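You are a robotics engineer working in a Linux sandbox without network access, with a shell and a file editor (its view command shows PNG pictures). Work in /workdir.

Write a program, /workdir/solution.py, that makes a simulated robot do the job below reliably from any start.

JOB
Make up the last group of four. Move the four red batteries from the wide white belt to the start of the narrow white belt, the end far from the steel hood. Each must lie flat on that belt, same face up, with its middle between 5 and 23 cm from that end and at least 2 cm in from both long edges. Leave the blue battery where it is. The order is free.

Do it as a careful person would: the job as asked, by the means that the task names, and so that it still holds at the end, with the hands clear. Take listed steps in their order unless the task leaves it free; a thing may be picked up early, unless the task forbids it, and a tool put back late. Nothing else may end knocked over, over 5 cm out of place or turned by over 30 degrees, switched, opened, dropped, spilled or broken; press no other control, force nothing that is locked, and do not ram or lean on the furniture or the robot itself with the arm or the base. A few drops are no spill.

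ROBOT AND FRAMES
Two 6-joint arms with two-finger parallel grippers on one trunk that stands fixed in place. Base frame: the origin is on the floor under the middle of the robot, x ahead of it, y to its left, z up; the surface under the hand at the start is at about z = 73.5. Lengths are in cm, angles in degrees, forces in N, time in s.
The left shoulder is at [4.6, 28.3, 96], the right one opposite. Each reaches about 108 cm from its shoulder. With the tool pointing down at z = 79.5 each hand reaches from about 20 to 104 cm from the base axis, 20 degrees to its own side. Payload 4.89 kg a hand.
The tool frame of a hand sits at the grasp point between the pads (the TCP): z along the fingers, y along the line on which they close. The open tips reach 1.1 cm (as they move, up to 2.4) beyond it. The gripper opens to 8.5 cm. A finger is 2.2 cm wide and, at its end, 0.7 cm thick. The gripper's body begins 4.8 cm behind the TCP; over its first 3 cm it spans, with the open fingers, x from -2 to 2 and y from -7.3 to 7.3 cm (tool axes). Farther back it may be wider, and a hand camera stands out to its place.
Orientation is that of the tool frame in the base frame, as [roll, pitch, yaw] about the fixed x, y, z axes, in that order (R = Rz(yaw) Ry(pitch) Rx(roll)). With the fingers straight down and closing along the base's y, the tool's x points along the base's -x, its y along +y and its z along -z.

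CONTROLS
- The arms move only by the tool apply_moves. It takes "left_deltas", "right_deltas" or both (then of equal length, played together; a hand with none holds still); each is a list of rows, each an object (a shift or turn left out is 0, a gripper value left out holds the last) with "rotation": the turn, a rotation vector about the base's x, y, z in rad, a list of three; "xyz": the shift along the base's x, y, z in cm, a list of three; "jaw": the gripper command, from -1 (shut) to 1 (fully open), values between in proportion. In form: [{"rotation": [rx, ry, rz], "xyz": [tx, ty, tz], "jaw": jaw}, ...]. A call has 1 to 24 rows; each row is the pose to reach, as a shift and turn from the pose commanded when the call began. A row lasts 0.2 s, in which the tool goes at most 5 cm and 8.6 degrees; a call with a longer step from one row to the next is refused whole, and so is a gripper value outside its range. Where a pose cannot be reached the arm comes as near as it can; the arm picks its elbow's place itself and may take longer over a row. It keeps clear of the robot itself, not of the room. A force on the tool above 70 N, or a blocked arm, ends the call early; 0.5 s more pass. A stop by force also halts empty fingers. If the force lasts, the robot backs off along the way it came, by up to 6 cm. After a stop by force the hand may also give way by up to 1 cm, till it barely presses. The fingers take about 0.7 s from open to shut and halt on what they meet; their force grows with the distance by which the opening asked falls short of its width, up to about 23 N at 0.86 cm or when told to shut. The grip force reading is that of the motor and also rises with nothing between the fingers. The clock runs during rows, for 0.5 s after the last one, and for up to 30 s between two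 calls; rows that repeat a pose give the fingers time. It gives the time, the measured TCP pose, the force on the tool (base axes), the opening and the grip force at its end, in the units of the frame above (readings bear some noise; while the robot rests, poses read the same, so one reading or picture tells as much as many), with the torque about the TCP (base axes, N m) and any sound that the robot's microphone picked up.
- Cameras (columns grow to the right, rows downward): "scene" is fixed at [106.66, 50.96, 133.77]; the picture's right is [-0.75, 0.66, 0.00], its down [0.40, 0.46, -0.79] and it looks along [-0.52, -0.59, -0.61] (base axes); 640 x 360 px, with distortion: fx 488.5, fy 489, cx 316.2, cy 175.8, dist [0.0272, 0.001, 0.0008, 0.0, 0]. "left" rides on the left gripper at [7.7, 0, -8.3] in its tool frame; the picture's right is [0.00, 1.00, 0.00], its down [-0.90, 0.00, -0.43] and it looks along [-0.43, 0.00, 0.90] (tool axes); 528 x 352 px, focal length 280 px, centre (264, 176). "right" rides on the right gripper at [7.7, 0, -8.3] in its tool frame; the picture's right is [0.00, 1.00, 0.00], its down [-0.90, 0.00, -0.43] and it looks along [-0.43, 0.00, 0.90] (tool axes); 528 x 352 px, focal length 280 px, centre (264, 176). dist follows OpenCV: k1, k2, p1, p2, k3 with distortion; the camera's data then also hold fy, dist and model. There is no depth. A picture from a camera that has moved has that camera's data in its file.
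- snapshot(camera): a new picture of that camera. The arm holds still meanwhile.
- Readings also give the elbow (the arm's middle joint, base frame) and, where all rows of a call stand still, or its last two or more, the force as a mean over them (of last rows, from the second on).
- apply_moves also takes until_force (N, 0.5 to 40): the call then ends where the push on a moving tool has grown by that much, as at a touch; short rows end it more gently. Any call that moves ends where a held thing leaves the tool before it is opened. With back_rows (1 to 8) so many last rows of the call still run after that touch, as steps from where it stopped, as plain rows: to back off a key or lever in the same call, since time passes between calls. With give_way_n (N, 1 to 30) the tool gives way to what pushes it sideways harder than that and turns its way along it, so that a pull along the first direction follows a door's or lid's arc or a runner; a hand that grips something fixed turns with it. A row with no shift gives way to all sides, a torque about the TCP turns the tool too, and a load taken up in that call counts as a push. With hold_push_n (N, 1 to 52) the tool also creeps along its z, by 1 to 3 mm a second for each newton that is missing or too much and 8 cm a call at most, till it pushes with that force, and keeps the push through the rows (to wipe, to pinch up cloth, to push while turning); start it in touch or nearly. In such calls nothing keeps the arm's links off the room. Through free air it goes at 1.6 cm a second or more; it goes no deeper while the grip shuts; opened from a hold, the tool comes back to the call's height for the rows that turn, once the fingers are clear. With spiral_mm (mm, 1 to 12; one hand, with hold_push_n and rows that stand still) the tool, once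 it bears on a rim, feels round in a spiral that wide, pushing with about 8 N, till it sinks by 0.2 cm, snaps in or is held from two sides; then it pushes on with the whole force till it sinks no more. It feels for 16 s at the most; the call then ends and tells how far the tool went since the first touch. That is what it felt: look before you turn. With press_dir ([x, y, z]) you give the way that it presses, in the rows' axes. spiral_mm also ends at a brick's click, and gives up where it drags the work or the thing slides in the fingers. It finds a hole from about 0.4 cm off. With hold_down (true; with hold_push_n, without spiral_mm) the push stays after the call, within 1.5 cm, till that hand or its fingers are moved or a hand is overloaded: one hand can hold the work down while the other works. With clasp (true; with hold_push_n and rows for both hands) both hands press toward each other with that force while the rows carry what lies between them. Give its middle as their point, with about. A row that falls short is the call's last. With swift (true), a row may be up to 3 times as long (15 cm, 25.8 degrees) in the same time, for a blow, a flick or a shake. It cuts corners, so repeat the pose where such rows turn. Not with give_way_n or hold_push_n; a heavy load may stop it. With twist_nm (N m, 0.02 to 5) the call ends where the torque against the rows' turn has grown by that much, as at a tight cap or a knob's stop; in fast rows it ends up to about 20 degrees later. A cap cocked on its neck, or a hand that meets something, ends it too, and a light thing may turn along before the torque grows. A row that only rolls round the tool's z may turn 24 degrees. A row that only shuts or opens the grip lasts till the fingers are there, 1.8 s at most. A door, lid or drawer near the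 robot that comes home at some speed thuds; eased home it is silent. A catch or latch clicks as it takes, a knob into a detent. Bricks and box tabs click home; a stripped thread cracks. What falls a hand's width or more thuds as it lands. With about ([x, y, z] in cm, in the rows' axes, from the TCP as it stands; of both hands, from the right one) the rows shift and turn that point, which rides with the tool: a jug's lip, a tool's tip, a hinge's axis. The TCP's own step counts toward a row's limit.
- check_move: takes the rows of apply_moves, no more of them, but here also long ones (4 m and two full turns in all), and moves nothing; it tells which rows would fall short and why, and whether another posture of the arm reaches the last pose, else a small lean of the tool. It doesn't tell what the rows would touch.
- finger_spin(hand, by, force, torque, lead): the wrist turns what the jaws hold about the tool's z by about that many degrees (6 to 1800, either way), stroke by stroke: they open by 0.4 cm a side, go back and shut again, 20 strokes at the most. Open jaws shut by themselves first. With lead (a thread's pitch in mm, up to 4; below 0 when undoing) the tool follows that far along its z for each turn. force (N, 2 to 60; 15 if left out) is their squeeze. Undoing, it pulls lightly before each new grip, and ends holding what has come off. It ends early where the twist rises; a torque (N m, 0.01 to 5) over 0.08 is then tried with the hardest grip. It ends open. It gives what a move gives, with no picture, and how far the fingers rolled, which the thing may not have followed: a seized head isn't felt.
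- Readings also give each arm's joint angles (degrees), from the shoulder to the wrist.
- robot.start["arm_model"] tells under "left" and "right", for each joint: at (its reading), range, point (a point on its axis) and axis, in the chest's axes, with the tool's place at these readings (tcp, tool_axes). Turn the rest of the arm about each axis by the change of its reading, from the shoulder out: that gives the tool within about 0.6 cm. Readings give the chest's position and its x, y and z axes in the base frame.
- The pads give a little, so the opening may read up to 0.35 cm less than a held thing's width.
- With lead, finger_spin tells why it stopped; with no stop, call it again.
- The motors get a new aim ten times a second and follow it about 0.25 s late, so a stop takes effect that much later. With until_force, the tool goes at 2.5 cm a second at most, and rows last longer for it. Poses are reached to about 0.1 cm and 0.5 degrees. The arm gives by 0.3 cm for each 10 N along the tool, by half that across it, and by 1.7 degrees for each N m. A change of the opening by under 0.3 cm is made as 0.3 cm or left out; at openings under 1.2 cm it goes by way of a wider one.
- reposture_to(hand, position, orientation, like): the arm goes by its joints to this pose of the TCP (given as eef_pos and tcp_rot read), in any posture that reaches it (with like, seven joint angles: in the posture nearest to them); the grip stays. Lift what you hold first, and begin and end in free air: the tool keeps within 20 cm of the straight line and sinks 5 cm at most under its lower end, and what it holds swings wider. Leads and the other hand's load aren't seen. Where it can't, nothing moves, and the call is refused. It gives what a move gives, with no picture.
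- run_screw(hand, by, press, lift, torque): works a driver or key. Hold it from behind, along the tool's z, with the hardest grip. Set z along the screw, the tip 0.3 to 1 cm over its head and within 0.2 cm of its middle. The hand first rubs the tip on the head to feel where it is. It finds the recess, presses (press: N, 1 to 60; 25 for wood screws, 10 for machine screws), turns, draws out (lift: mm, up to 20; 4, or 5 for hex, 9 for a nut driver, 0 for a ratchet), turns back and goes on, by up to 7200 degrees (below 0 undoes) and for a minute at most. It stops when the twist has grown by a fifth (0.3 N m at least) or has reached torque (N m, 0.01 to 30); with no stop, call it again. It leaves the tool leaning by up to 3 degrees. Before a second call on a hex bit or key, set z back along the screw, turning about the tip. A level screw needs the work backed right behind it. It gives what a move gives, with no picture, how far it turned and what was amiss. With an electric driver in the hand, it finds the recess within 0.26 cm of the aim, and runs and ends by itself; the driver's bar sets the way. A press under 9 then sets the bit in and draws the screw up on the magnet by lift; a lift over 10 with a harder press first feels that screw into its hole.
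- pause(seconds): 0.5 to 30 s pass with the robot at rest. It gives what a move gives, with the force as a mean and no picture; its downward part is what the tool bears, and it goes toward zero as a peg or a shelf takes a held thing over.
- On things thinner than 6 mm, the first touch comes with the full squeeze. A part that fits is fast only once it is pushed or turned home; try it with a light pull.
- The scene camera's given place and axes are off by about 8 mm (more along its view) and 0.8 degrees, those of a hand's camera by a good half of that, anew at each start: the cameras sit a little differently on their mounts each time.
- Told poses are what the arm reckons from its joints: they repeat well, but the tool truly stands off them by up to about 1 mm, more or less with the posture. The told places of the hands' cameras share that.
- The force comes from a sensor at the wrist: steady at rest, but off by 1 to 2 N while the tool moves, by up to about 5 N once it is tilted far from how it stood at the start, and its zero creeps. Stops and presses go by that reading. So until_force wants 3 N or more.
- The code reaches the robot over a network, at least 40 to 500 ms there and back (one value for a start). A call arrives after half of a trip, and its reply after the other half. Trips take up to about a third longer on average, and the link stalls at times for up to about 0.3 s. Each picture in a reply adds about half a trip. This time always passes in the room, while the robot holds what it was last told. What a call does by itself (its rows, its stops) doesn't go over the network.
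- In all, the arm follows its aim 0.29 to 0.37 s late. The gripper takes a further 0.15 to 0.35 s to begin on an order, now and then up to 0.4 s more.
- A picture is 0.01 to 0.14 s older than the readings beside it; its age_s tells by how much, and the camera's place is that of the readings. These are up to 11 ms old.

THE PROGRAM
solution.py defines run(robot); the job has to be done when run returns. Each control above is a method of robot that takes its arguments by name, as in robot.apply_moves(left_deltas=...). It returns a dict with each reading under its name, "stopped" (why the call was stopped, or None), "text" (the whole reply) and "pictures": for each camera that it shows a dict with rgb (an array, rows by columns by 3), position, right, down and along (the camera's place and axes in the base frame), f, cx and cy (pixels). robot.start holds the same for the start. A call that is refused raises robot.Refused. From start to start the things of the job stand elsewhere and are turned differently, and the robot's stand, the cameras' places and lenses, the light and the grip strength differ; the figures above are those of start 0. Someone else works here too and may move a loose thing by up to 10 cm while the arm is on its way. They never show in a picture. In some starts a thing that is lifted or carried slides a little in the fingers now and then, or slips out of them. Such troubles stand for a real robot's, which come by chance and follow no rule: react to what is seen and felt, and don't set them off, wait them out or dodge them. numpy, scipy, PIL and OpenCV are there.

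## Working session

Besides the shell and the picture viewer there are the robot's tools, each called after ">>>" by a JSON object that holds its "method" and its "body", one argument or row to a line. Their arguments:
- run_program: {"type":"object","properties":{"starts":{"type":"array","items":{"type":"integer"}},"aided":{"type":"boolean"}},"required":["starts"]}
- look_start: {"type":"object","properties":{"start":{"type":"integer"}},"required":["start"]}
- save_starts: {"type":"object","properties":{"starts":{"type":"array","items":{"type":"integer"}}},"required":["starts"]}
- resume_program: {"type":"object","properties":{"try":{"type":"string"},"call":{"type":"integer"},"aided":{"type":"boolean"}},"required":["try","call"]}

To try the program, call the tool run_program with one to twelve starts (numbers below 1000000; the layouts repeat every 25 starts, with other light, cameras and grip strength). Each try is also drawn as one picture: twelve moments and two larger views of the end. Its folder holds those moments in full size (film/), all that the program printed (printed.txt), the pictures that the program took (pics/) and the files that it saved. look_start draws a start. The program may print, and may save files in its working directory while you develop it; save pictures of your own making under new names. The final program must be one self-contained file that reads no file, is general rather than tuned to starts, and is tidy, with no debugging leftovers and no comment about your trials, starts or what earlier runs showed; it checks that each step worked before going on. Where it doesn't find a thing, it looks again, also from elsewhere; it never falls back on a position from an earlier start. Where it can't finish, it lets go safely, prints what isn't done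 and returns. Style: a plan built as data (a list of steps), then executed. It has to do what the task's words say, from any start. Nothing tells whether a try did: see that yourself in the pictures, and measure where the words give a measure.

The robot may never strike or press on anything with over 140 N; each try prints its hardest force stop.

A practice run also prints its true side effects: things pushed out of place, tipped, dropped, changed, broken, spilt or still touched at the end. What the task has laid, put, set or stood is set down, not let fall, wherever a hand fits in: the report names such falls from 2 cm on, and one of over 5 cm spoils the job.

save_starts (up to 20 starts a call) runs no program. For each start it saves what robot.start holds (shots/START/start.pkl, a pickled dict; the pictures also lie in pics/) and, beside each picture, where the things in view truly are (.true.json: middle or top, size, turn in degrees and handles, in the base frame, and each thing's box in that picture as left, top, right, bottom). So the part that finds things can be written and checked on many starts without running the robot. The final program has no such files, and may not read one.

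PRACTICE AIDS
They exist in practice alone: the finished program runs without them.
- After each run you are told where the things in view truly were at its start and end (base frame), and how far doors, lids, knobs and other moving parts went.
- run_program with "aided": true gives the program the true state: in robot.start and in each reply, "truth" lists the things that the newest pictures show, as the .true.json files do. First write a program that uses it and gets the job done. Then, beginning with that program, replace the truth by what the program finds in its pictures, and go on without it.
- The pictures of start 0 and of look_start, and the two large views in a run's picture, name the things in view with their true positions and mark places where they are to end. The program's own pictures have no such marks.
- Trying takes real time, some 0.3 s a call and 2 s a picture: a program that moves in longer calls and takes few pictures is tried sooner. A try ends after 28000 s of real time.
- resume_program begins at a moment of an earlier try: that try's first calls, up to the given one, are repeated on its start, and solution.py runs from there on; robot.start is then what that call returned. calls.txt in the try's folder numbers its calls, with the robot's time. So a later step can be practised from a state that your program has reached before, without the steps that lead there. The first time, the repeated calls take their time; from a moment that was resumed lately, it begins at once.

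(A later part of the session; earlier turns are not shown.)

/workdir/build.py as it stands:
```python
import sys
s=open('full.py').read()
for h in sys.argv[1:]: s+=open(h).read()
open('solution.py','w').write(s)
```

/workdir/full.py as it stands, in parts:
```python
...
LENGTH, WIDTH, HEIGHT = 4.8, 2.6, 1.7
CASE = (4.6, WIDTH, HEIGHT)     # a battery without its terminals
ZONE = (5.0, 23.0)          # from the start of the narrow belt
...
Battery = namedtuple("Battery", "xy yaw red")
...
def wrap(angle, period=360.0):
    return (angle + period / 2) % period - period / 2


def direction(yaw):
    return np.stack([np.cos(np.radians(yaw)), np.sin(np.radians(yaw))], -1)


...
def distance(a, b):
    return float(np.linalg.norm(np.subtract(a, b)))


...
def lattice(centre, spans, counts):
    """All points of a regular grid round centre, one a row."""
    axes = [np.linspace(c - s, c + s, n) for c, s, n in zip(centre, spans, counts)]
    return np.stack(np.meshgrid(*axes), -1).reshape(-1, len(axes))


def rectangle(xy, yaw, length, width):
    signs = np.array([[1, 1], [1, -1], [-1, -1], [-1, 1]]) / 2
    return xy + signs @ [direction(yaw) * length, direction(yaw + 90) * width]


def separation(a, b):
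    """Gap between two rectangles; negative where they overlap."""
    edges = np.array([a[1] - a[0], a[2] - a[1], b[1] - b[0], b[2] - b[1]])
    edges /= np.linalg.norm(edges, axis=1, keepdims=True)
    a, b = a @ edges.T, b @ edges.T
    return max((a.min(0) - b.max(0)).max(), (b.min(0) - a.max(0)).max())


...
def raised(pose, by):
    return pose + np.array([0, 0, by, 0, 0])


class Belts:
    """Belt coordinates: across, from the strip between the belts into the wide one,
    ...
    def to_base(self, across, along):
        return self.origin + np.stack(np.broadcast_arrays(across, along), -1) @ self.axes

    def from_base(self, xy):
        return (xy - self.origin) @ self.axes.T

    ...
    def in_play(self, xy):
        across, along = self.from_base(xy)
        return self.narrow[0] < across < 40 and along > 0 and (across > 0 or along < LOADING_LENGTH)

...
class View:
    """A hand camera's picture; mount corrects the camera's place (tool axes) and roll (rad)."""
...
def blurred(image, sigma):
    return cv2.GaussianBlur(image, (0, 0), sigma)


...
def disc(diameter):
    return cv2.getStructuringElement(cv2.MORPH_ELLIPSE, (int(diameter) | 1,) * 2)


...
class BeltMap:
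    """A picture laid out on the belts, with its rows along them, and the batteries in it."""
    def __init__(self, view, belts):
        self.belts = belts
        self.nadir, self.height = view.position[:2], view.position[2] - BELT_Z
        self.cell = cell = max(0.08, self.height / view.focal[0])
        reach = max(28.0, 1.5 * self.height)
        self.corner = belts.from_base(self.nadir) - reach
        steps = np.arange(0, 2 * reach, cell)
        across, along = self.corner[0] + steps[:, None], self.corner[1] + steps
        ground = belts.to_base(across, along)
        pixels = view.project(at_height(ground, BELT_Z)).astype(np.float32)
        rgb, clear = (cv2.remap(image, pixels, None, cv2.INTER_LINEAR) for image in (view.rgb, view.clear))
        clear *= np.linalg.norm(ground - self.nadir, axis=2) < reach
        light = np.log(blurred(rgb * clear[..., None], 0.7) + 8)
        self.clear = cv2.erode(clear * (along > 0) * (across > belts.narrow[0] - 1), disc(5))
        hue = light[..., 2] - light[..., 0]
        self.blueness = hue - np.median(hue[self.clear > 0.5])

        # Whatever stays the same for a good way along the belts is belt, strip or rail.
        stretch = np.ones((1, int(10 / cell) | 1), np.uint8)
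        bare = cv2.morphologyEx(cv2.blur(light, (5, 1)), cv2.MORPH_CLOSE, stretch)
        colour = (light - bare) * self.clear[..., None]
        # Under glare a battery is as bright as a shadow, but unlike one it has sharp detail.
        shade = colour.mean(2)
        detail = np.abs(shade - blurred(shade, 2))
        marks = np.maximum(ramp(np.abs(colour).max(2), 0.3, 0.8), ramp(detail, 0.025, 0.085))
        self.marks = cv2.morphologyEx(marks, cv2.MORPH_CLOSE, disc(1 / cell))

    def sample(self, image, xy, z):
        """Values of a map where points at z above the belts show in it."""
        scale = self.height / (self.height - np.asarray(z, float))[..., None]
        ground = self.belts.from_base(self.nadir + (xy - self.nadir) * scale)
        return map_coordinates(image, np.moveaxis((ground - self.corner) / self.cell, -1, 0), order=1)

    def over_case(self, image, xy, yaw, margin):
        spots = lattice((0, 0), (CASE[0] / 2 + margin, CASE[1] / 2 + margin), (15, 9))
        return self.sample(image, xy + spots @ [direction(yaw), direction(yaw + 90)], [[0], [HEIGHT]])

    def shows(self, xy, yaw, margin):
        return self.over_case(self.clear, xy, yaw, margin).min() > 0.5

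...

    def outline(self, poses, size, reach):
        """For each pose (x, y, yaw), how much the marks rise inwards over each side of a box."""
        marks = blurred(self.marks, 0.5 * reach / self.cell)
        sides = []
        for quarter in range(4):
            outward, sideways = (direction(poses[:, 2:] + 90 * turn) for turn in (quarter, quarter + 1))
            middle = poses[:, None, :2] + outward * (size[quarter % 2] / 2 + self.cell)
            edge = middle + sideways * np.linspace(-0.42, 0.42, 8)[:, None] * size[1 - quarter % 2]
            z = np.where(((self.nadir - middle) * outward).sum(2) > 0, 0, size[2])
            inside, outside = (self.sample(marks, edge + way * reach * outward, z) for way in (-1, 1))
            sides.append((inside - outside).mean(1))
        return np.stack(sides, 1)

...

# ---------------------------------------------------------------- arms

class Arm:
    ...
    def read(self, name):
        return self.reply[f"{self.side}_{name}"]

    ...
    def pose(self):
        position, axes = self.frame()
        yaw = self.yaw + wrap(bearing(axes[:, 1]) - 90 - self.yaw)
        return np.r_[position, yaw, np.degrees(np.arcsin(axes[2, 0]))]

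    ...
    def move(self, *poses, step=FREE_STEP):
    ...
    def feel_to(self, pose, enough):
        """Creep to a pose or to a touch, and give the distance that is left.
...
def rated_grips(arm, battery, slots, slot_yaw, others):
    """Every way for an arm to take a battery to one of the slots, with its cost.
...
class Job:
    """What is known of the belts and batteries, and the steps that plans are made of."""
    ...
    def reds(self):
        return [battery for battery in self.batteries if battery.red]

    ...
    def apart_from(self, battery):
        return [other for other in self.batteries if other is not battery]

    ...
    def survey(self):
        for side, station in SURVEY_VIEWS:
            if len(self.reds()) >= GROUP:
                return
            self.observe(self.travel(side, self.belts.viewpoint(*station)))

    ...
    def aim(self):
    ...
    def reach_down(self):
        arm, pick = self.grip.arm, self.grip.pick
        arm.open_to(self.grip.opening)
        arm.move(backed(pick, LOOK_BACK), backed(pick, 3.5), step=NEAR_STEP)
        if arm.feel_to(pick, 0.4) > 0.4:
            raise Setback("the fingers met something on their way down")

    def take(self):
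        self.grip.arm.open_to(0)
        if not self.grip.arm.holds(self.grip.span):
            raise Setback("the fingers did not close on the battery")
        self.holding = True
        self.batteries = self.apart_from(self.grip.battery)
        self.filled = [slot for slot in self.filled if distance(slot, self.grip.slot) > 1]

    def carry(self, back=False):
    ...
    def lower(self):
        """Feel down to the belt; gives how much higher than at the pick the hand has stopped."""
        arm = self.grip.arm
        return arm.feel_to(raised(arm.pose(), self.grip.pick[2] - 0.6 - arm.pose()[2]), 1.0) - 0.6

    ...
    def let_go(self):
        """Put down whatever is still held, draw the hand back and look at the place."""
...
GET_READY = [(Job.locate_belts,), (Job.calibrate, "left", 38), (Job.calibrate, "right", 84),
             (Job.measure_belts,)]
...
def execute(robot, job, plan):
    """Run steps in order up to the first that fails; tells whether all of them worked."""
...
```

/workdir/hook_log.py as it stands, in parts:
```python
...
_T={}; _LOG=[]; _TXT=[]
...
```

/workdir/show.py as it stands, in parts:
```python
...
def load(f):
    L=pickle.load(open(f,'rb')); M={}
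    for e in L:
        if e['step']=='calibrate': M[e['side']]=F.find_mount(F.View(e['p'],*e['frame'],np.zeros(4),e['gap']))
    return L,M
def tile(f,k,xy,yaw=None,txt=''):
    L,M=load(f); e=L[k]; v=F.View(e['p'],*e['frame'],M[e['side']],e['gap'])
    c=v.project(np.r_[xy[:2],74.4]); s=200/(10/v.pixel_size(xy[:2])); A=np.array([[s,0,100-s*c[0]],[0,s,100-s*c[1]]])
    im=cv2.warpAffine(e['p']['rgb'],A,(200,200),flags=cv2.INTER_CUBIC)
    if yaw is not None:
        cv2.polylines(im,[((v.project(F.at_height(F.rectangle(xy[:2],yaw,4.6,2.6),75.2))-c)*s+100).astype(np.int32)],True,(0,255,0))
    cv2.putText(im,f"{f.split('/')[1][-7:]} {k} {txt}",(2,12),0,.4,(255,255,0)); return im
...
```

View /workdir/tmp/g.png

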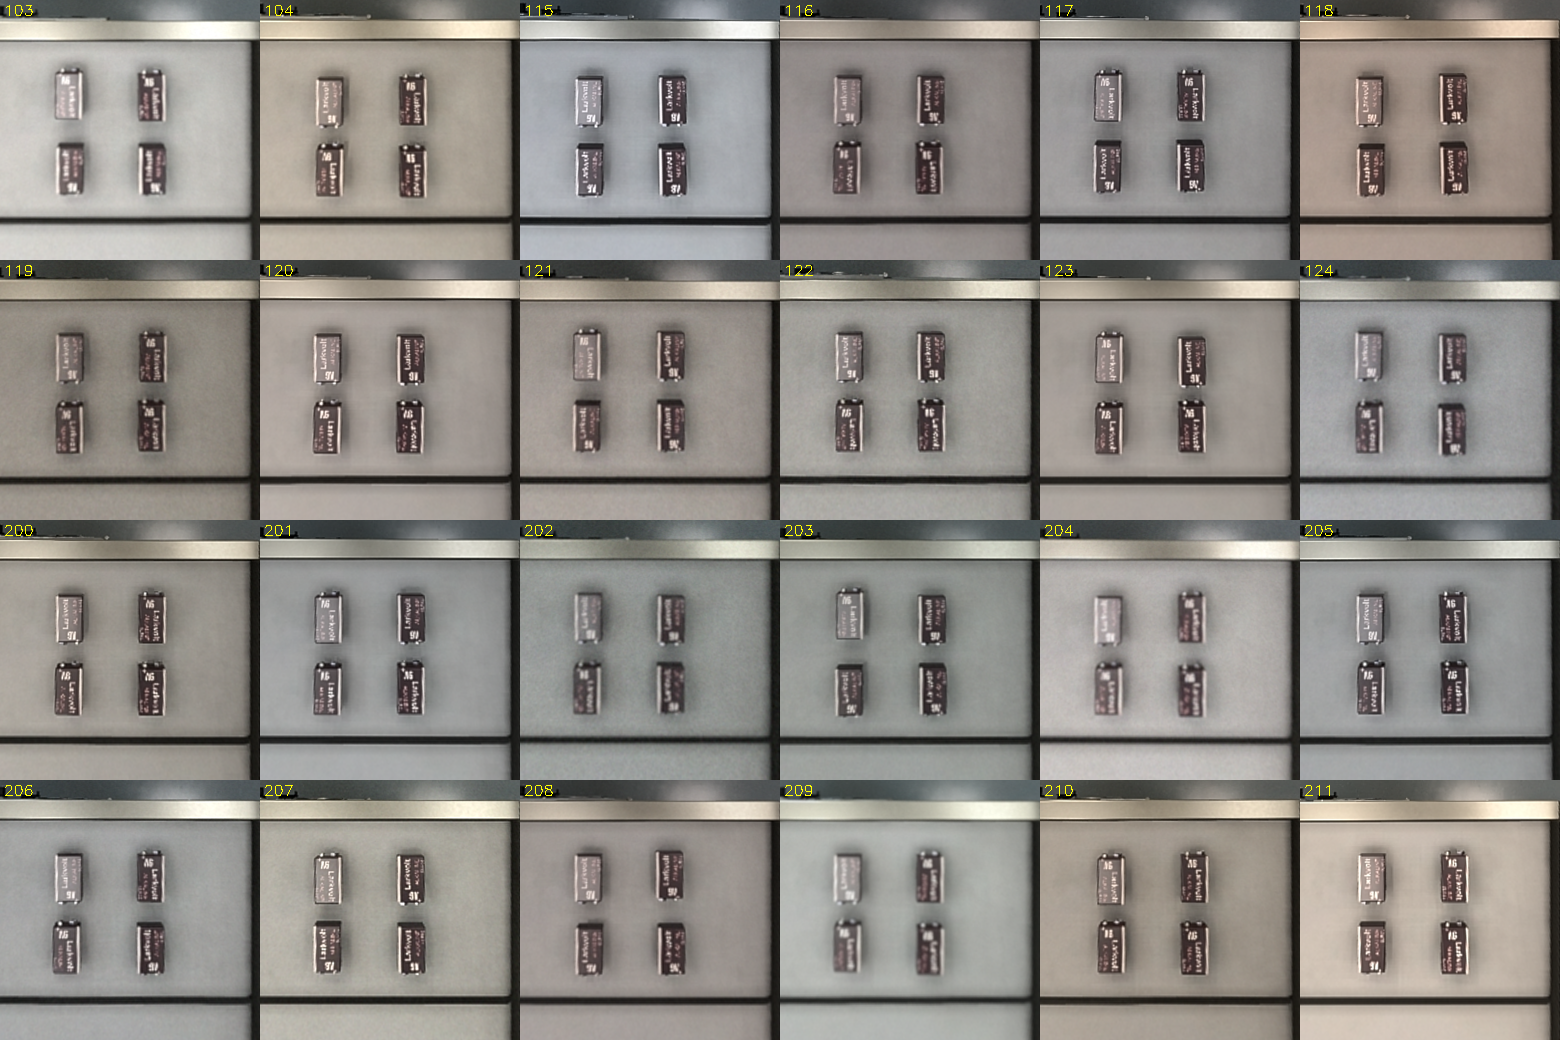

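>>> {"method": "run_program", "body": {
  "starts": [212,213,214,215,216,217,218,219,220,221,222,223]
}}

```text
start 212: the program ran to its end; ended at 144 s after 74 calls; force stops 0; side effects: none; picture: runs/009_start212/film.png
truly, at the start (base frame, cm): block battery middle [79.3, -25.9, 74.4], turned -171.0 degrees; outfeed belt start top [65.9, 15.0, 73.5], turned -90.0 degrees; block battery middle [90.5, -4.9, 74.4], turned -98.0 degrees; block battery middle [93.1, -50.1, 74.4], turned -55.0 degrees; block battery middle [86.6, -47.4, 74.4], turned -13.0 degrees
truly, at the end (base frame, cm): block battery middle [62.4, 19.1, 74.4], turned -90.0 degrees; outfeed belt start top [65.9, 15.0, 73.5], turned -90.0 degrees; block battery middle [69.2, 19.1, 74.4], turned -90.0 degrees; block battery middle [62.4, 11.1, 74.4], turned -90.0 degrees; block battery middle [69.2, 11.1, 74.4], turned -90.0 degrees
Done: the four red batteries lie at the start of the narrow belt.

start 213: the program ran to its end; ended at 147 s after 79 calls; force stops 0; side effects: none; picture: runs/009_start213/film.png
truly, at the start (base frame, cm): block battery middle [85.5, -2.2, 74.4], turned -1.0 degrees; outfeed belt start top [65.9, 15.0, 73.5], turned -90.0 degrees; block battery middle [94.2, 11.8, 74.4], turned 138.0 degrees; block battery middle [101.6, 15.7, 74.4], turned -39.0 degrees; block battery middle [86.2, -18.4, 74.4], turned -172.0 degrees
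truly, at the end (base frame, cm): block battery middle [68.9, 10.8, 74.4], turned -90.0 degrees; outfeed belt start top [65.9, 15.0, 73.5], turned -90.0 degrees; block battery middle [62.5, 18.8, 74.4], turned 90.0 degrees; block battery middle [68.9, 18.5, 74.4], turned -90.0 degrees; block battery middle [62.1, 10.8, 74.4], turned -90.0 degrees
Setback in carry: stopped in row 12 (right hand): the held thing left the tool; the commanded pose is now the measured one
Done: the four red batteries lie at the start of the narrow belt.

start 214: the program ran to its end; ended at 136 s after 67 calls; force stops 0; side effects: none; picture: runs/009_start214/film.png
truly, at the start (base frame, cm): block battery middle [82.2, 5.6, 74.4], turned 34.0 degrees; outfeed belt start top [70.9, 15.0, 73.5], turned -90.0 degrees; block battery middle [92.1, -1.1, 74.4], turned -139.0 degrees; block battery middle [93.5, -26.8, 74.4], turned -59.0 degrees; block battery middle [82.9, -19.6, 74.4], turned -131.0 degrees; lithium battery middle [91.9, -19.0, 74.4], turned -90.0 degrees
truly, at the end (base frame, cm): block battery middle [74.6, 18.7, 74.4], turned 90.0 degrees; outfeed belt start top [70.9, 15.0, 73.5], turned -90.0 degrees; block battery middle [67.5, 18.8, 74.4], turned -90.0 degrees; block battery middle [67.5, 10.9, 74.4], turned -90.0 degrees; block battery middle [74.2, 10.9, 74.4], turned -90.0 degrees
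Done: the four red batteries lie at the start of the narrow belt.

start 215: the program ran to its end; ended at 189 s after 90 calls; force stops 0; side effects: none; picture: runs/009_start215/film.png
truly, at the start (base frame, cm): block battery middle [98.5, 10.5, 74.4], turned 116.0 degrees; outfeed belt start top [65.9, 20.0, 73.5], turned -90.0 degrees; block battery middle [102.7, -16.6, 74.4], turned -127.0 degrees; block battery middle [89.4, -26.8, 74.4], turned 14.0 degrees; block battery middle [98.6, -44.6, 74.4], turned 8.0 degrees; lithium battery middle [96.1, -26.4, 74.4], turned -90.0 degrees
truly, at the end (base frame, cm): block battery middle [69.6, 24.1, 74.4], turned 90.0 degrees; outfeed belt start top [65.9, 20.0, 73.5], turned -90.0 degrees; block battery middle [69.0, 16.1, 74.4], turned -90.0 degrees; block battery middle [62.7, 24.0, 74.4], turned 91.0 degrees; block battery middle [62.6, 16.0, 74.4], turned 91.0 degrees
Setback in carry: stopped in row 13 (right hand): the held thing left the tool; the commanded pose is now the measured one
Done: the four red batteries lie at the start of the narrow belt.

start 216: the program ran to its end; ended at 125 s after 66 calls; force stops 0; side effects: none; picture: runs/009_start216/film.png
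truly, at the start (base frame, cm): block battery middle [97.4, 21.9, 74.4], turned -11.0 degrees; outfeed belt start top [60.9, 25.0, 73.5], turned -90.0 degrees; block battery middle [72.5, 10.3, 74.4], turned 45.0 degrees; block battery middle [86.4, -9.4, 74.4], turned 52.0 degrees; block battery middle [87.4, 8.4, 74.4], turned -93.0 degrees; lithium battery middle [91.1, 3.7, 74.4], turned -90.0 degrees
truly, at the end (base frame, cm): block battery middle [64.5, 29.0, 74.4], turned -90.0 degrees; outfeed belt start top [60.9, 25.0, 73.5], turned -90.0 degrees; block battery middle [57.8, 29.0, 74.4], turned 90.0 degrees; block battery middle [57.9, 21.0, 74.4], turned 90.0 degrees; block battery middle [64.3, 21.0, 74.4], turned -91.0 degrees
Done: the four red batteries lie at the start of the narrow belt.

start 217: the program ran to its end; ended at 171 s after 102 calls; force stops 0; side effects: none; picture: runs/009_start217/film.png
truly, at the start (base frame, cm): block battery middle [86.9, 25.2, 74.4], turned -61.0 degrees; outfeed belt start top [65.9, 25.0, 73.5], turned -90.0 degrees; block battery middle [88.1, 6.1, 74.4], turned 163.0 degrees; block battery middle [97.4, 26.0, 74.4], turned 143.0 degrees; block battery middle [82.8, -18.8, 74.4], turned -149.0 degrees
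truly, at the end (base frame, cm): block battery middle [62.3, 29.2, 74.4], turned -90.0 degrees; outfeed belt start top [65.9, 25.0, 73.5], turned -90.0 degrees; block battery middle [69.4, 21.2, 74.4], turned 91.0 degrees; block battery middle [69.4, 29.2, 74.4], turned 91.0 degrees; block battery middle [62.2, 21.2, 74.4], turned -90.0 degrees
truly, parts that move: infeed mode selector turns from -35 (shut) to 35 (open) degrees: -35 at the start, -35 to -35 on the way, -35 at the end
Setback in carry: the battery slipped out of the fingers
Setback in carry: stopped in row 8 (left hand): the held thing left the tool; the commanded pose is now the measured one
Setback in carry: stopped in row 3 (left hand): the held thing left the tool; the commanded pose is now the measured one
Done: the four red batteries lie at the start of the narrow belt.

start 218: the program ran to its end; ended at 125 s after 67 calls; force stops 0; side effects: none; picture: runs/009_start218/film.png
truly, at the start (base frame, cm): block battery middle [81.2, 10.5, 74.4], turned 93.0 degrees; outfeed belt start top [60.9, 20.0, 73.5], turned -90.0 degrees; block battery middle [82.1, 18.6, 74.4], turned 106.0 degrees; block battery middle [95.9, -24.3, 74.4], turned 57.0 degrees; block battery middle [75.4, -22.5, 74.4], turned 130.0 degrees; lithium battery middle [91.1, -10.5, 74.4], turned -90.0 degrees
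truly, at the end (base frame, cm): block battery middle [57.9, 23.6, 74.4], turned 90.0 degrees; outfeed belt start top [60.9, 20.0, 73.5], turned -90.0 degrees; block battery middle [64.6, 23.7, 74.4], turned 90.0 degrees; block battery middle [58.0, 15.6, 74.4], turned 90.0 degrees; block battery middle [64.9, 15.6, 74.4], turned 90.0 degrees
Done: the four red batteries lie at the start of the narrow belt.

start 219: the program ran to its end; ended at 150 s after 80 calls; force stops 0; side effects: none; picture: runs/009_start219/film.png
truly, at the start (base frame, cm): block battery middle [79.8, 18.5, 74.4], turned -152.0 degrees; outfeed belt start top [65.9, 20.0, 73.5], turned -90.0 degrees; block battery middle [90.5, 5.9, 74.4], turned -33.0 degrees; block battery middle [87.3, -23.8, 74.4], turned -55.0 degrees; block battery middle [91.5, -33.6, 74.4], turned 164.0 degrees; lithium battery middle [96.1, -8.6, 74.4], turned -90.0 degrees
truly, at the end (base frame, cm): block battery middle [68.9, 23.8, 74.4], turned -90.0 degrees; outfeed belt start top [65.9, 20.0, 73.5], turned -90.0 degrees; block battery middle [62.1, 23.8, 74.4], turned -90.0 degrees; block battery middle [69.1, 15.8, 74.4], turned -90.0 degrees; block battery middle [62.6, 15.8, 74.4], turned 90.0 degrees
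Setback in carry: stopped in row 8 (left hand): the held thing left the tool; the commanded pose is now the measured one
Done: the four red batteries lie at the start of the narrow belt.

start 220: the program ran to its end; ended at 111 s after 66 calls; force stops 0; side effects: none; picture: runs/009_start220/film.png
truly, at the start (base frame, cm): block battery middle [83.6, 2.2, 74.4], turned 123.0 degrees; outfeed belt start top [60.9, 20.0, 73.5], turned -90.0 degrees; block battery middle [90.1, 21.5, 74.4], turned -171.0 degrees; block battery middle [82.2, -9.9, 74.4], turned 15.0 degrees; block battery middle [75.5, -0.2, 74.4], turned -46.0 degrees; lithium battery middle [91.1, 0.3, 74.4], turned -90.0 degrees
truly, at the end (base frame, cm): block battery middle [57.8, 24.1, 74.4], turned 90.0 degrees; outfeed belt start top [60.9, 20.0, 73.5], turned -90.0 degrees; block battery middle [64.4, 24.1, 74.4], turned -90.0 degrees; block battery middle [57.9, 16.1, 74.4], turned 90.0 degrees; block battery middle [64.3, 16.1, 74.4], turned -90.0 degrees
Done: the four red batteries lie at the start of the narrow belt.

start 221: the program ran to its end; ended at 142 s after 67 calls; force stops 0; side effects: none; picture: runs/009_start221/film.png
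truly, at the start (base frame, cm): block battery middle [74.0, -10.8, 74.4], turned 5.0 degrees; outfeed belt start top [60.9, 15.0, 73.5], turned -90.0 degrees; block battery middle [96.0, 9.6, 74.4], turned 49.0 degrees; block battery middle [92.5, -32.5, 74.4], turned -87.0 degrees; block battery middle [88.5, -11.3, 74.4], turned 56.0 degrees; lithium battery middle [87.3, -19.0, 74.4], turned -90.0 degrees
truly, at the end (base frame, cm): block battery middle [57.8, 18.7, 74.4], turned 90.0 degrees; outfeed belt start top [60.9, 15.0, 73.5], turned -90.0 degrees; block battery middle [64.6, 18.6, 74.4], turned 90.0 degrees; block battery middle [57.6, 10.7, 74.4], turned -90.0 degrees; block battery middle [64.6, 10.6, 74.4], turned 90.0 degrees
Done: the four red batteries lie at the start of the narrow belt.

start 222: the program ran to its end; ended at 150 s after 70 calls; force stops 0; side effects: none; picture: runs/009_start222/film.png
truly, at the start (base frame, cm): block battery middle [91.4, 5.9, 74.4], turned -165.0 degrees; outfeed belt start top [65.9, 15.0, 73.5], turned -90.0 degrees; block battery middle [81.5, -2.4, 74.4], turned 141.0 degrees; block battery middle [95.0, -45.3, 74.4], turned 109.0 degrees; block battery middle [78.3, -24.9, 74.4], turned -103.0 degrees; lithium battery middle [96.1, -37.1, 74.4], turned -90.0 degrees
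truly, at the end (base frame, cm): block battery middle [69.0, 18.9, 74.4], turned -90.0 degrees; outfeed belt start top [65.9, 15.0, 73.5], turned -90.0 degrees; block battery middle [62.5, 19.0, 74.4], turned 90.0 degrees; block battery middle [62.5, 10.9, 74.4], turned 90.0 degrees; block battery middle [70.3, 10.9, 74.4], turned -90.0 degrees
Done: the four red batteries lie at the start of the narrow belt.

start 223: the program ran to its end; ended at 127 s after 70 calls; force stops 0; side effects: none; picture: runs/009_start223/film.png
truly, at the start (base frame, cm): block battery middle [86.6, -4.5, 74.4], turned -88.0 degrees; outfeed belt start top [70.9, 25.0, 73.5], turned -90.0 degrees; block battery middle [87.8, 20.5, 74.4], turned -7.0 degrees; block battery middle [96.6, 14.8, 74.4], turned 132.0 degrees; block battery middle [95.3, -32.9, 74.4], turned -61.0 degrees; lithium battery middle [92.0, -9.0, 74.4], turned -90.0 degrees
truly, at the end (base frame, cm): block battery middle [74.2, 20.9, 74.4], turned -90.0 degrees; outfeed belt start top [70.9, 25.0, 73.5], turned -90.0 degrees; block battery middle [74.0, 28.9, 74.4], turned -90.0 degrees; block battery middle [67.7, 28.9, 74.4], turned 90.0 degrees; block battery middle [67.4, 20.8, 74.4], turned -90.0 degrees
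truly, parts that move: infeed mode selector turns from -35 (shut) to 35 (open) degrees: -35 at the start, -35 to -35 on the way, -35 at the end
Done: the four red batteries lie at the start of the narrow belt.
```

```bash
cd /workdir && cp full.py full_v2.py && cat > hook_stage.py <<'E'

# ---- staging for practice only
def _near(job,xy): return min(job.batteries,key=lambda b:distance(b.xy,xy))
def _stage(job,src,xy,yaw,span=None,dz=0.0,roll=False):
    b=_near(job,src); xy=np.array(xy,float)
    def best(battery,arms):
        r=[(c,g) for a in arms for c,g in rated_grips(a,battery,[xy],yaw,job.apart_from(battery)) if span in (None,g.span) and (not roll or g.pick[4]==-25)]
        return min(r,key=lambda e:e[0])[1]
    job.best_grip=best; job.grip=best(b,job.arms.values())
    job.aim(); job.reach_down(); job.take(); job.carry()
    arm=job.grip.arm
    if roll:
        p=arm.pose(); p[4]=50; arm.move(p); arm.feel_to(raised(p,-5),0.1)
    else: job.lower()
    job.holding=False; job.let_go()
_run2=run
def run(robot):
    job=Job(robot); execute(robot,job,GET_READY); job.survey(); _T['step']='stage'
    has=lambda x,y: any(distance(b.xy,(x,y))<1.5 for b in job.reds())
    exec(SCEN)
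    for a in job.arms.values(): a.move(raised(a.pose(),8),np.array([58,np.sign(a.base[1])*28,99.,0,0]))
    class R:
        start={**robot.start,**robot.pause(seconds=0.5)}; Refused=robot.Refused
        apply_moves=staticmethod(robot.apply_moves); snapshot=staticmethod(robot.snapshot)
    _TXT.append('==== STAGED'); print('staged'); _run2(R)
SCEN='''
if has(85.1,11.3):      # side by side, and end to end
    o=_near(job,(78.6,-0.8)); _stage(job,(85.1,11.3),o.xy+direction(o.yaw+90)*3.1,o.yaw,LENGTH)
    o=_near(job,(85.9,-15.7)); _stage(job,(74.2,-7.7),o.xy-direction(o.yaw)*5.3,o.yaw,WIDTH)
elif has(83.6,2.2):     # beside the blue one, and a T
    _stage(job,(83.6,2.2),(91.1,3.4),0,LENGTH)
    o=_near(job,(82.2,-9.9)); _stage(job,(75.5,-0.2),o.xy+direction(o.yaw+90)*4.2,o.yaw+90,WIDTH)
elif has(78.1,19.6):    # at the end cover, on the strip, amid the zone
    _stage(job,(78.1,19.6),job.belts.to_base(10,2.0),0,LENGTH)
    _stage(job,(72.4,12.1),job.belts.to_base(-9.5,14),30,WIDTH)
    _stage(job,(77.4,4.3),job.belts.to_base(0,20),90,WIDTH)
elif has(84.6,5.8):     # on its side
    _stage(job,(84.6,5.8),(78,12),90,LENGTH,roll=True)
'''
E
python3 build.py hook_log.py hook_stage.py
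```

```text
(no output)
```

>>> {"method": "run_program", "body": {
  "starts": [200,220,210,201]
}}

```text
start 200: the program ran to its end; ended at 215 s after 119 calls; force stops 0; side effects: none; picture: runs/010_start200/film.png
truly, at the start (base frame, cm): block battery middle [85.1, 11.3, 74.4], turned -133.0 degrees; outfeed belt start top [60.9, 20.0, 73.5], turned -90.0 degrees; block battery middle [85.9, -15.7, 74.4], turned 100.0 degrees; block battery middle [78.6, -0.8, 74.4], turned -72.0 degrees; block battery middle [74.2, -7.7, 74.4], turned -171.0 degrees
truly, at the end (base frame, cm): block battery middle [64.3, 24.0, 74.4], turned -90.0 degrees; outfeed belt start top [60.9, 20.0, 73.5], turned -90.0 degrees; block battery middle [64.5, 16.1, 74.4], turned 90.0 degrees; block battery middle [57.5, 23.9, 74.4], turned -90.0 degrees; block battery middle [57.6, 16.0, 74.4], turned -90.0 degrees
truly, parts that move: infeed mode selector turns from -35 (shut) to 35 (open) degrees: -35 at the start, -35 to -35 on the way, -35 at the end; infeed start button slides from 0 (shut) to 3 (open) mm: -0 at the start, -0 to -0 on the way, -0 at the end
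staged
Done: the four red batteries lie at the start of the narrow belt.

start 220: the program ran to its end; ended at 535 s after 332 calls; force stops 0; side effects: none; picture: runs/010_start220/film.png
truly, at the start (base frame, cm): block battery middle [83.6, 2.2, 74.4], turned 123.0 degrees; outfeed belt start top [60.9, 20.0, 73.5], turned -90.0 degrees; block battery middle [90.1, 21.5, 74.4], turned -171.0 degrees; block battery middle [82.2, -9.9, 74.4], turned 15.0 degrees; block battery middle [75.5, -0.2, 74.4], turned -46.0 degrees; lithium battery middle [91.1, 0.3, 74.4], turned -90.0 degrees
truly, at the end (base frame, cm): block battery middle [64.5, 23.7, 74.4], turned 89.0 degrees; outfeed belt start top [60.9, 20.0, 73.5], turned -90.0 degrees; block battery middle [57.6, 24.1, 74.4], turned -90.0 degrees; block battery middle [57.6, 16.2, 74.4], turned 90.0 degrees; block battery middle [64.4, 16.1, 74.4], turned -90.0 degrees
staged
Setback in reach_down: the fingers met something on their way down
Setback in aim: the battery is no longer where it was seen
Setback in reach_down: the fingers met something on their way down
Setback in reach_down: the fingers met something on their way down
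Setback in choose: no hand can get at a battery
Setback in choose: a red battery was not found
Setback in choose: a red battery was not found
Setback in choose: a red battery was not found
Setback in choose: a red battery was not found
Setback in choose: a red battery was not found
Setback in choose: a red battery was not found
Setback in choose: a red battery was not found
Setback in choose: a red battery was not found
Setback in choose: a red battery was not found
Setback in choose: a red battery was not found
Setback in choose: a red battery was not found
Setback in choose: a red battery was not found
Setback in choose: a red battery was not found
Setback in choose: a red battery was not found
Setback in choose: a red battery was not found
Not done: 4 of the red batteries are not in place on the narrow belt.

start 210: the program ran to its end; ended at 1021 s after 564 calls; force stops 0; side effects: none; picture: runs/010_start210/film.png
truly, at the start (base frame, cm): block battery middle [78.1, 19.6, 74.4], turned -131.0 degrees; outfeed belt start top [60.9, 20.0, 73.5], turned -90.0 degrees; block battery middle [72.4, 12.1, 74.4], turned -170.0 degrees; block battery middle [77.4, 4.3, 74.4], turned -159.0 degrees; block battery middle [74.3, -8.0, 74.4], turned -47.0 degrees
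truly, at the end (base frame, cm): block battery middle [80.1, 32.1, 74.4], turned -90.0 degrees; outfeed belt start top [60.9, 20.0, 73.5], turned -90.0 degrees; block battery middle [57.4, 24.1, 74.4], turned 90.0 degrees; block battery middle [64.3, 16.2, 74.4], turned 91.0 degrees; block battery middle [57.5, 16.2, 74.4], turned -89.0 degrees
staged
Setback in choose: a red battery was not found
Setback in choose: a red battery was not found
Setback in choose: a red battery was not found
Setback in choose: a red battery was not found
Setback in choose: a red battery was not found
Setback in choose: a red battery was not found
Setback in choose: a red battery was not found
Setback in choose: a red battery was not found
Setback in choose: a red battery was not found
Setback in choose: a red battery was not found
Setback in choose: a red battery was not found
Setback in choose: a red battery was not found
Setback in choose: a red battery was not found
Setback in choose: a red battery was not found
Setback in choose: a red battery was not found
Setback in choose: a red battery was not found
Setback in choose: a red battery was not found
Setback in choose: a red battery was not found
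Setback in choose: a red battery was not found
Setback in choose: a red battery was not found
Not done: 4 of the red batteries are not in place on the narrow belt.

start 201: the program crashed; ended at 34 s after 21 calls; force stops 0; side effects: group battery tipped; group battery is still touched; picture: runs/010_start201/film.png
truly, at the start (base frame, cm): block battery middle [93.4, 10.7, 74.4], turned 149.0 degrees; outfeed belt start top [65.9, 20.0, 73.5], turned -90.0 degrees; block battery middle [84.6, 5.8, 74.4], turned -110.0 degrees; block battery middle [85.4, 15.8, 74.4], turned -23.0 degrees; block battery middle [84.0, -3.4, 74.4], turned -4.0 degrees
truly, at the end (base frame, cm): block battery middle [93.4, 10.7, 74.4], turned 149.0 degrees; outfeed belt start top [65.9, 20.0, 73.5], turned -90.0 degrees; block battery middle [75.7, 12.1, 77.7], turned -179.0 degrees; block battery middle [85.4, 15.8, 74.4], turned -23.0 degrees; block battery middle [84.0, -3.4, 74.4], turned -4.0 degrees; lithium battery middle [96.1, 4.7, 74.4], turned -90.0 degrees
Traceback (most recent call last):
  File "solution.py", line 832, in run
    exec(SCEN)
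    ~~~~^^^^^^
  File "<string>", line 13, in <module>
  File "solution.py", line 825, in _stage
    p=arm.pose(); p[4]=50; arm.move(p); arm.feel_to(raised(p,-5),0.1)
                           ~~~~~~~~^^^
  File "solution.py", line 460, in move
    raise Setback(f"the {self.side} hand fell short of its aim")
<run_path>.Setback: the left hand fell short of its aim
```

```bash
cd /workdir && awk '/STAGED/{f=1} f' runs/010_start220/trace.txt | grep "pic\|SETBACK\|^take\|^set_down\|^reach_down.*stopped" | head -60 | cut -c1-190; echo; awk '/STAGED/{f=1} f' runs/010_start200/trace.txt | grep "pic" | cut -c1-190
```

```text
  pic 13 seen [(82.4, -9.7, -73, 'R'), (90.3, 21.3, -80, 'R'), (91.0, 3.2, 3, 'R')] known 3
  pic 14 seen [(82.1, -9.8, -76, 'R'), (90.9, 3.1, 0, 'R')] known 3
  pic 15 seen [(90.4, 21.3, -81, 'R'), (91.2, 3.3, 3, 'R')] known 3
  pic 16 seen [(82.0, -9.9, -74, 'R'), (90.9, 3.1, 0, 'R')] known 3
  pic 17 seen [(82.2, -9.6, -70, 'R'), (90.2, 21.4, -81, 'R'), (91.0, 3.2, 1, 'R')] known 3
  pic 18 seen [(82.2, -9.8, -76, 'R'), (90.3, 21.2, -81, 'R'), (91.1, 3.2, 2, 'R')] known 3
  pic 19 seen [] known 3
  pic 20 seen [(82.1, -9.9, -74, 'R'), (90.9, 3.1, 0, 'R')] known 3
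  pic 21 seen [] known 3
  pic 22 seen [(82.0, -9.7, -71, 'R')] known 3
reach_down left n7 [82.0, -9.5, 77.4, -71.1, -4.9] gap 5.04 0.1 F[-0.6, 0.0, 2.1] sp 2.4 t127.4 stopped in row 7 (left hand): the force on the tool changed by as much 
reach_down left n3 [82.0, -9.5, 77.4, -71.1, -5.0] gap 5.04 0.0 F[0.0, -0.1, 1.0] sp 2.4 t128.6 stopped in row 3 (left hand): the force on the tool changed by as much 
SETBACK
  pic 23 seen [(82.0, -9.7, -71, 'R')] known 3
  pic 24 seen [(82.5, -9.7, -74, 'R'), (90.3, 21.3, -81, 'R'), (91.1, 3.2, 1, 'R')] known 3
  pic 25 seen [(82.1, -9.7, -75, 'R'), (90.9, 3.3, 0, 'R')] known 3
  pic 26 seen [(90.4, 21.3, -81, 'R'), (91.3, 3.2, 1, 'R')] known 3
  pic 27 seen [(82.0, -9.8, -75, 'R'), (91.0, 3.1, 0, 'R')] known 3
  pic 28 seen [(82.2, -9.6, -69, 'R'), (90.2, 21.3, -81, 'R'), (91.4, 0.3, 3, 'B')] known 4
  pic 29 seen [(82.2, -9.8, -75, 'R'), (90.2, 21.2, -81, 'R'), (91.0, 3.2, 2, 'R')] known 4
  pic 30 seen [] known 4
  pic 31 seen [(82.0, -9.9, -75, 'R'), (90.9, 3.1, 1, 'R')] known 4
  pic 32 seen [] known 4
  pic 33 seen [] known 3
SETBACK
  pic 34 seen [] known 3
  pic 35 seen [(82.4, -9.7, -75, 'R'), (90.3, 21.2, -81, 'R'), (91.2, 3.1, 2, 'R')] known 4
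  pic 36 seen [(82.1, -9.7, -76, 'R'), (91.0, 3.2, 0, 'R')] known 4
  pic 37 seen [(90.4, 21.3, -81, 'R'), (91.3, 3.3, 1, 'R')] known 4
  pic 38 seen [(82.0, -9.9, -74, 'R'), (90.8, 3.1, 2, 'R')] known 4
  pic 39 seen [(82.2, -9.7, -68, 'R'), (90.2, 21.3, -81, 'R'), (91.3, 0.3, 2, 'B')] known 4
  pic 40 seen [(82.1, -9.8, -77, 'R'), (90.2, 21.2, -80, 'R'), (91.1, 3.2, 2, 'R')] known 4
  pic 41 seen [] known 4
  pic 42 seen [(81.9, -10.0, -75, 'R'), (90.8, 3.0, 1, 'R')] known 4
  pic 43 seen [] known 4
  pic 44 seen [(82.1, -9.7, -71, 'R')] known 4
reach_down left n8 [82.1, -9.6, 77.4, -71.0, -5.1] gap 5.04 0.2 F[-0.4, -0.2, 1.9] sp 2.4 t220.4 stopped in row 8 (left hand): the force on the tool changed by as much 
reach_down left n3 [82.0, -9.6, 77.4, -71.1, -5.1] gap 5.04 1.1 F[0.5, 0.1, 1.5] sp 2.4 t221.6 stopped in row 3 (left hand): the force on the tool changed by as much 
SETBACK
  pic 45 seen [(82.0, -9.7, -70, 'R')] known 4
  pic 46 seen [(82.4, -9.7, -75, 'R'), (90.3, 21.3, -81, 'R'), (91.1, 3.2, 0, 'R')] known 4
  pic 47 seen [(82.1, -9.8, -77, 'R'), (91.0, 3.2, 1, 'R')] known 4
  pic 48 seen [(90.4, 21.3, -82, 'R'), (91.2, 3.2, 2, 'R')] known 4
  pic 49 seen [(82.0, -9.8, -72, 'R'), (90.9, 3.1, 0, 'R')] known 4
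  pic 50 seen [(82.3, -9.6, -70, 'R'), (90.2, 21.3, -81, 'R'), (91.3, 0.3, 2, 'B')] known 4
  pic 51 seen [(82.2, -9.8, -75, 'R'), (90.3, 21.2, -80, 'R'), (91.1, 3.2, 2, 'R')] known 4
  pic 52 seen [] known 4
  pic 53 seen [(82.1, -9.9, -75, 'R'), (91.0, 3.1, 1, 'R')] known 4
  pic 54 seen [] known 4
  pic 55 seen [(82.2, -9.7, -75, 'R')] known 4
reach_down left n7 [82.1, -9.4, 77.4, 104.9, 9.9] gap 5.04 0.0 F[0.2, -0.4, 1.5] sp 3.8 t276.2 stopped in row 7 (left hand): the force on the tool changed by as much 
reach_down left n3 [82.1, -9.4, 77.4, 105.0, 10.0] gap 5.04 0.1 F[-0.4, 0.0, 2.4] sp 3.8 t277.3 stopped in row 3 (left hand): the force on the tool changed by as much 
SETBACK
  pic 56 seen [] known 4
  pic 57 seen [(82.5, -9.8, -73, 'R'), (90.4, 21.2, -80, 'R'), (91.2, 3.1, 2, 'R')] known 4
  pic 58 seen [(82.1, -9.8, -78, 'R'), (90.9, 3.2, 0, 'R')] known 4
  pic 59 seen [(90.4, 21.3, -82, 'R'), (91.1, 3.3, 1, 'R')] known 4
  pic 60 seen [(82.0, -9.9, -75, 'R'), (90.8, 3.1, 3, 'R')] known 4
  pic 61 seen [(82.2, -9.6, -70, 'R'), (90.2, 21.3, -81, 'R'), (91.3, 0.3, 3, 'B')] known 4
  pic 62 seen [(82.2, -9.8, -75, 'R'), (90.2, 21.3, -80, 'R'), (91.1, 3.2, 2, 'R')] known 4

  pic 13 seen [(78.8, -1.0, 23, 'R'), (80.7, -16.4, 10, 'R')] known 2
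  pic 14 seen [(80.9, -16.6, 10, 'R'), (97.3, -14.2, 2, 'B')] known 3
  pic 15 seen [(77.8, 2.4, 18, 'R')] known 4
  pic 16 seen [(77.9, 2.2, 16, 'R')] known 4
  pic 17 seen [(78.8, -0.8, 22, 'R'), (97.1, -13.8, 2, 'B')] known 4
  pic 18 seen [(77.7, 2.2, 19, 'R'), (80.6, -16.5, 11, 'R'), (85.7, -15.7, 10, 'R'), (97.1, -14.1, 0, 'B')] known 5
  pic 19 seen [(80.6, -16.5, 8, 'R'), (85.4, -15.7, 13, 'R')] known 5
  pic 20 seen [(57.5, 16.0, -2, 'R')] known 5
  pic 21 seen [(85.6, -15.8, 12, 'R'), (97.1, -14.0, 1, 'B')] known 5
  pic 22 seen [(57.6, 16.0, 1, 'R'), (64.3, 16.0, 2, 'R')] known 5
  pic 23 seen [(78.6, -0.7, 19, 'R')] known 5
  pic 24 seen [(57.6, 24.0, 1, 'R'), (57.7, 16.2, 1, 'R')] known 5
  pic 25 seen [(77.7, 2.3, 18, 'R')] known 5
  pic 26 seen [(57.5, 23.9, 2, 'R'), (57.6, 16.2, 1, 'R'), (64.3, 24.0, -2, 'R'), (64.2, 16.3, 2, 'R')] known 5
  pic 27 seen [(57.7, 23.9, 0, 'R'), (57.7, 16.0, 3, 'R'), (64.4, 23.9, -2, 'R'), (64.4, 16.1, 2, 'R')] known 5
```

```bash
cd /workdir && python3 - <<'E'
s=open('full.py').read()
def rep(a,b,n=1):
    global s
    assert s.count(a)==n,(a,s.count(a)); s=s.replace(a,b)

# --- masks
rep("""        self.clear = cv2.erode(clear * (along > 0) * (across > belts.narrow[0] - 1), disc(5))
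        hue = light[..., 2] - light[..., 0]
        self.blueness = hue - np.median(hue[self.clear > 0.5])
""","""        self.clear = cv2.erode(clear, disc(5))
        on_belts = self.clear * (along > 0.3) * (across > belts.narrow[0] - 0.7)
        hue = light[..., 2] - light[..., 0]
        self.blueness = hue - np.median(hue[on_belts > 0.5])
""")
rep("colour = (light - bare) * self.clear[..., None]","colour = (light - bare) * on_belts[..., None]")
rep("""disc(1 / cell))

    def sample(self, image, xy, z):
        \"\"\"Values of a map where points at z above the belts show in it.\"\"\"
        scale = self.height / (self.height - np.asarray(z, float))[..., None]
        ground = self.belts.from_base(self.nadir + (xy - self.nadir) * scale)
        return map_coordinates(image, np.moveaxis((ground - self.corner) / self.cell, -1, 0), order=1)
""","""disc(1 / cell))
        self.unexplained = self.marks.copy()

    def cells(self, xy, z):
        \"\"\"Row and column at which points at z above the belts show in the map.\"\"\"
        scale = self.height / (self.height - np.asarray(z, float))[..., None]
        return (self.belts.from_base(self.nadir + (xy - self.nadir) * scale) - self.corner) / self.cell

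    def sample(self, image, xy, z):
        return map_coordinates(image, np.moveaxis(self.cells(xy, z), -1, 0), order=1)
""")
a=s.index("    def outline(self"); b=s.index("# ---------------------------------------------------------------- arms")
s=s[:a]+'''    def outline(self, poses, reach):
        """For each pose (x, y, yaw), how much the marks rise inwards over each side of a battery."""
        marks = blurred(self.unexplained, 0.5 * reach / self.cell)
        sides = []
        for quarter in range(4):
            outward, sideways = (direction(poses[:, 2:] + 90 * turn) for turn in (quarter, quarter + 1))
            middle = poses[:, None, :2] + outward * (CASE[quarter % 2] / 2 + self.cell)
            edge = middle + sideways * np.linspace(-0.42, 0.42, 8)[:, None] * CASE[1 - quarter % 2]
            z = np.where(((self.nadir - middle) * outward).sum(2) > 0, 0, HEIGHT)
            inside, outside = (self.sample(marks, edge + way * reach * outward, z) for way in (-1, 1))
            sides.append((inside - outside).mean(1))
        return np.stack(sides, 1)

    def fit(self, blob):
        """The place and yaw at which a battery best outlines a blob, and how well it does."""
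        pose = np.r_[blob + (self.nadir - blob) * HEIGHT / 2 / self.height, 0]
        for spans, counts, reach in (((2.25, 2.25, 84), (13, 13, 15), 0.6),
                                     ((0.45, 0.45, 12), (7, 7, 7), 0.4),
                                     ((0.12, 0.12, 4), (5, 5, 9), 0.3)):
            trials = lattice(pose, spans, counts)
            sides = self.outline(trials, max(reach, 2.5 * self.cell))
            best = (sides @ np.tile(CASE[::-1], 2)).argmax()
            pose = trials[best]
        return pose[:2], wrap(pose[2], 180), sides[best].mean()

    def blobs(self):
        """Middles of the marked patches that no battery accounts for yet, the densest first."""
        density = blurred(self.unexplained, 1.2 / self.cell)
        peaks = (density == cv2.dilate(density, disc(0.8 / self.cell))) & (density > 0.25)
        cells = np.argwhere(peaks)[np.argsort(-density[peaks])]
        return self.belts.to_base(*(self.corner + cells * self.cell).T)

    def batteries(self):
        """Each battery that is found is rubbed out, which uncovers any that lie against it."""
        found, tried, blobs = [], [], list(self.blobs())
        while blobs:
            tried.append(blobs.pop(0))
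            xy, yaw, score = self.fit(tried[-1])
            if score < 0.5 or not self.shows(xy, yaw, 0.3) or not self.belts.in_play(xy):
                continue
            battery = Battery(xy, yaw, np.median(self.over_case(self.blueness, xy, yaw, -0.2)) < 0.08)
            if all(separation(footprint(battery), footprint(other)) > -0.8 for other in found):
                found.append(battery)
                corners = self.cells(footprint(battery), [[0], [HEIGHT]]).reshape(-1, 2)[:, ::-1]
                cv2.fillConvexPoly(self.unexplained, cv2.convexHull(corners.round().astype(np.int32)), 0)
                blobs = [blob for blob in self.blobs() if all(distance(blob, old) > 0.4 for old in tried)]
        return found


'''+s[b:]
rep("CASE = (4.6, WIDTH, HEIGHT)     # a battery without its terminals","CASE = (4.6, WIDTH)         # a battery without its terminals")
rep('''def separation(a, b):''','''def footprint(battery):
    return rectangle(battery.xy, battery.yaw, LENGTH, WIDTH)


def separation(a, b):''')
open('full.py','w').write(s)
E
cat > redo.py <<'E'
import pickle,glob,sys,json,time,numpy as np,full as F
from multiprocessing import Pool
fmt=lambda L:[(*x[0].round(1).tolist(),round(x[1]),'R' if x[2] else 'B') for x in L]
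def one(d):
    L=pickle.load(open(d+'/log.pkl','rb')); out=[];T=[]
    for k,e in enumerate(L[:34]):
        if 'belts' not in e: continue
        t=time.time(); v=F.View(e['p'],*e['frame'],e['mount'],e['gap']); b=F.Belts(*e['belts']); m=F.BeltMap(v,b); new=m.batteries(); T.append(time.time()-t)
        same=lambda a,b: F.distance(a[0],b[0])<.4 and abs(F.wrap(a[1]-b[1],180))<7 and a[2]==b[2]
        lost=[o for o in e['seen'] if not any(same(o,n) for n in new)]; gain=[n for n in new if not any(same(o,n) for o in e['seen'])]
        if lost or gain: out.append(f"{d[5:]} {k} {e['step']} lost {fmt(lost)} gained {fmt(gain)}")
    return out,T
if __name__=='__main__':
    R=Pool(2).map(one,sorted(sum((glob.glob(a) for a in sys.argv[1:]),[])))
    print('\n'.join(sum((r[0] for r in R),[]))); T=sum((r[1] for r in R),[]); print(len(T),'pictures',np.mean(T),np.max(T))
E
python3 redo.py 'runs/008*' 'runs/009*'; python3 redo.py runs/010_start200 runs/010_start220 runs/010_start210
```

```text
264 pictures 0.19338004155592484 0.37810277938842773
010_start200 6 stage lost [] gained [(77.8, 2.4, 16, 'R')]
010_start200 8 stage lost [(80.6, -16.5, 8, 'R')] gained [(79.9, -16.6, 10, 'R')]
010_start200 13 survey lost [] gained [(85.9, -15.6, 11, 'R'), (77.8, 2.1, 22, 'R')]
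010_start200 14 survey lost [] gained [(86.0, -15.9, 10, 'R')]
010_start200 15 survey lost [] gained [(78.8, -0.8, 16, 'R')]
010_start200 16 survey lost [] gained [(79.1, -1.2, 23, 'R')]
010_start200 17 survey lost [] gained [(77.7, 2.6, 22, 'R')]
010_start200 18 survey lost [] gained [(78.7, -0.8, 20, 'R')]
010_start200 19 aim lost [(80.6, -16.5, 8, 'R')] gained [(79.0, -16.8, 9, 'R')]
010_start200 23 aim lost [] gained [(77.7, 2.4, 19, 'R')]
010_start210 6 stage lost [] gained [(80.1, 31.7, 0, 'R'), (79.9, 28.4, -1, 'R')]
010_start210 15 survey lost [] gained [(80.2, 31.8, -3, 'R')]
010_start210 19 survey lost [] gained [(80.1, 32.1, 0, 'R')]
010_start210 26 survey lost [] gained [(80.0, 31.8, -5, 'R')]
010_start210 30 survey lost [] gained [(80.2, 32.0, 0, 'R')]
010_start220 8 stage lost [] gained [(86.3, -8.4, 17, 'R')]
010_start220 13 survey lost [] gained [(86.6, -8.4, 19, 'R'), (91.3, 0.3, 2, 'B')]
010_start220 14 survey lost [] gained [(86.7, -8.5, 19, 'R'), (91.3, -0.0, 0, 'B')]
010_start220 15 survey lost [] gained [(91.4, 0.2, 2, 'B')]
010_start220 17 survey lost [] gained [(86.7, -8.2, 19, 'R'), (91.3, 0.1, 4, 'B')]
010_start220 18 survey lost [] gained [(86.7, -8.5, 18, 'R'), (91.4, 0.1, 5, 'B')]
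010_start220 20 survey lost [] gained [(86.6, -8.5, 18, 'R'), (91.2, 0.1, -2, 'B')]
010_start220 22 aim lost [] gained [(86.4, -8.3, 19, 'R')]
010_start220 23 let_go lost [] gained [(86.4, -8.3, 20, 'R')]
010_start220 24 survey lost [] gained [(86.6, -8.3, 20, 'R'), (91.4, 0.3, 0, 'B')]
010_start220 25 survey lost [] gained [(86.6, -8.5, 18, 'R'), (91.4, 0.1, -2, 'B')]
010_start220 26 survey lost [] gained [(91.5, 0.1, -1, 'B')]
010_start220 28 survey lost [] gained [(86.7, -8.2, 19, 'R'), (91.1, 3.8, 0, 'R')]
010_start220 29 survey lost [] gained [(86.8, -8.5, 18, 'R'), (91.4, 0.1, 6, 'B')]
010_start220 31 survey lost [] gained [(86.6, -8.5, 18, 'R'), (91.2, 0.0, -1, 'B')]
72 pictures 0.20105385780334473 0.31708478927612305
```

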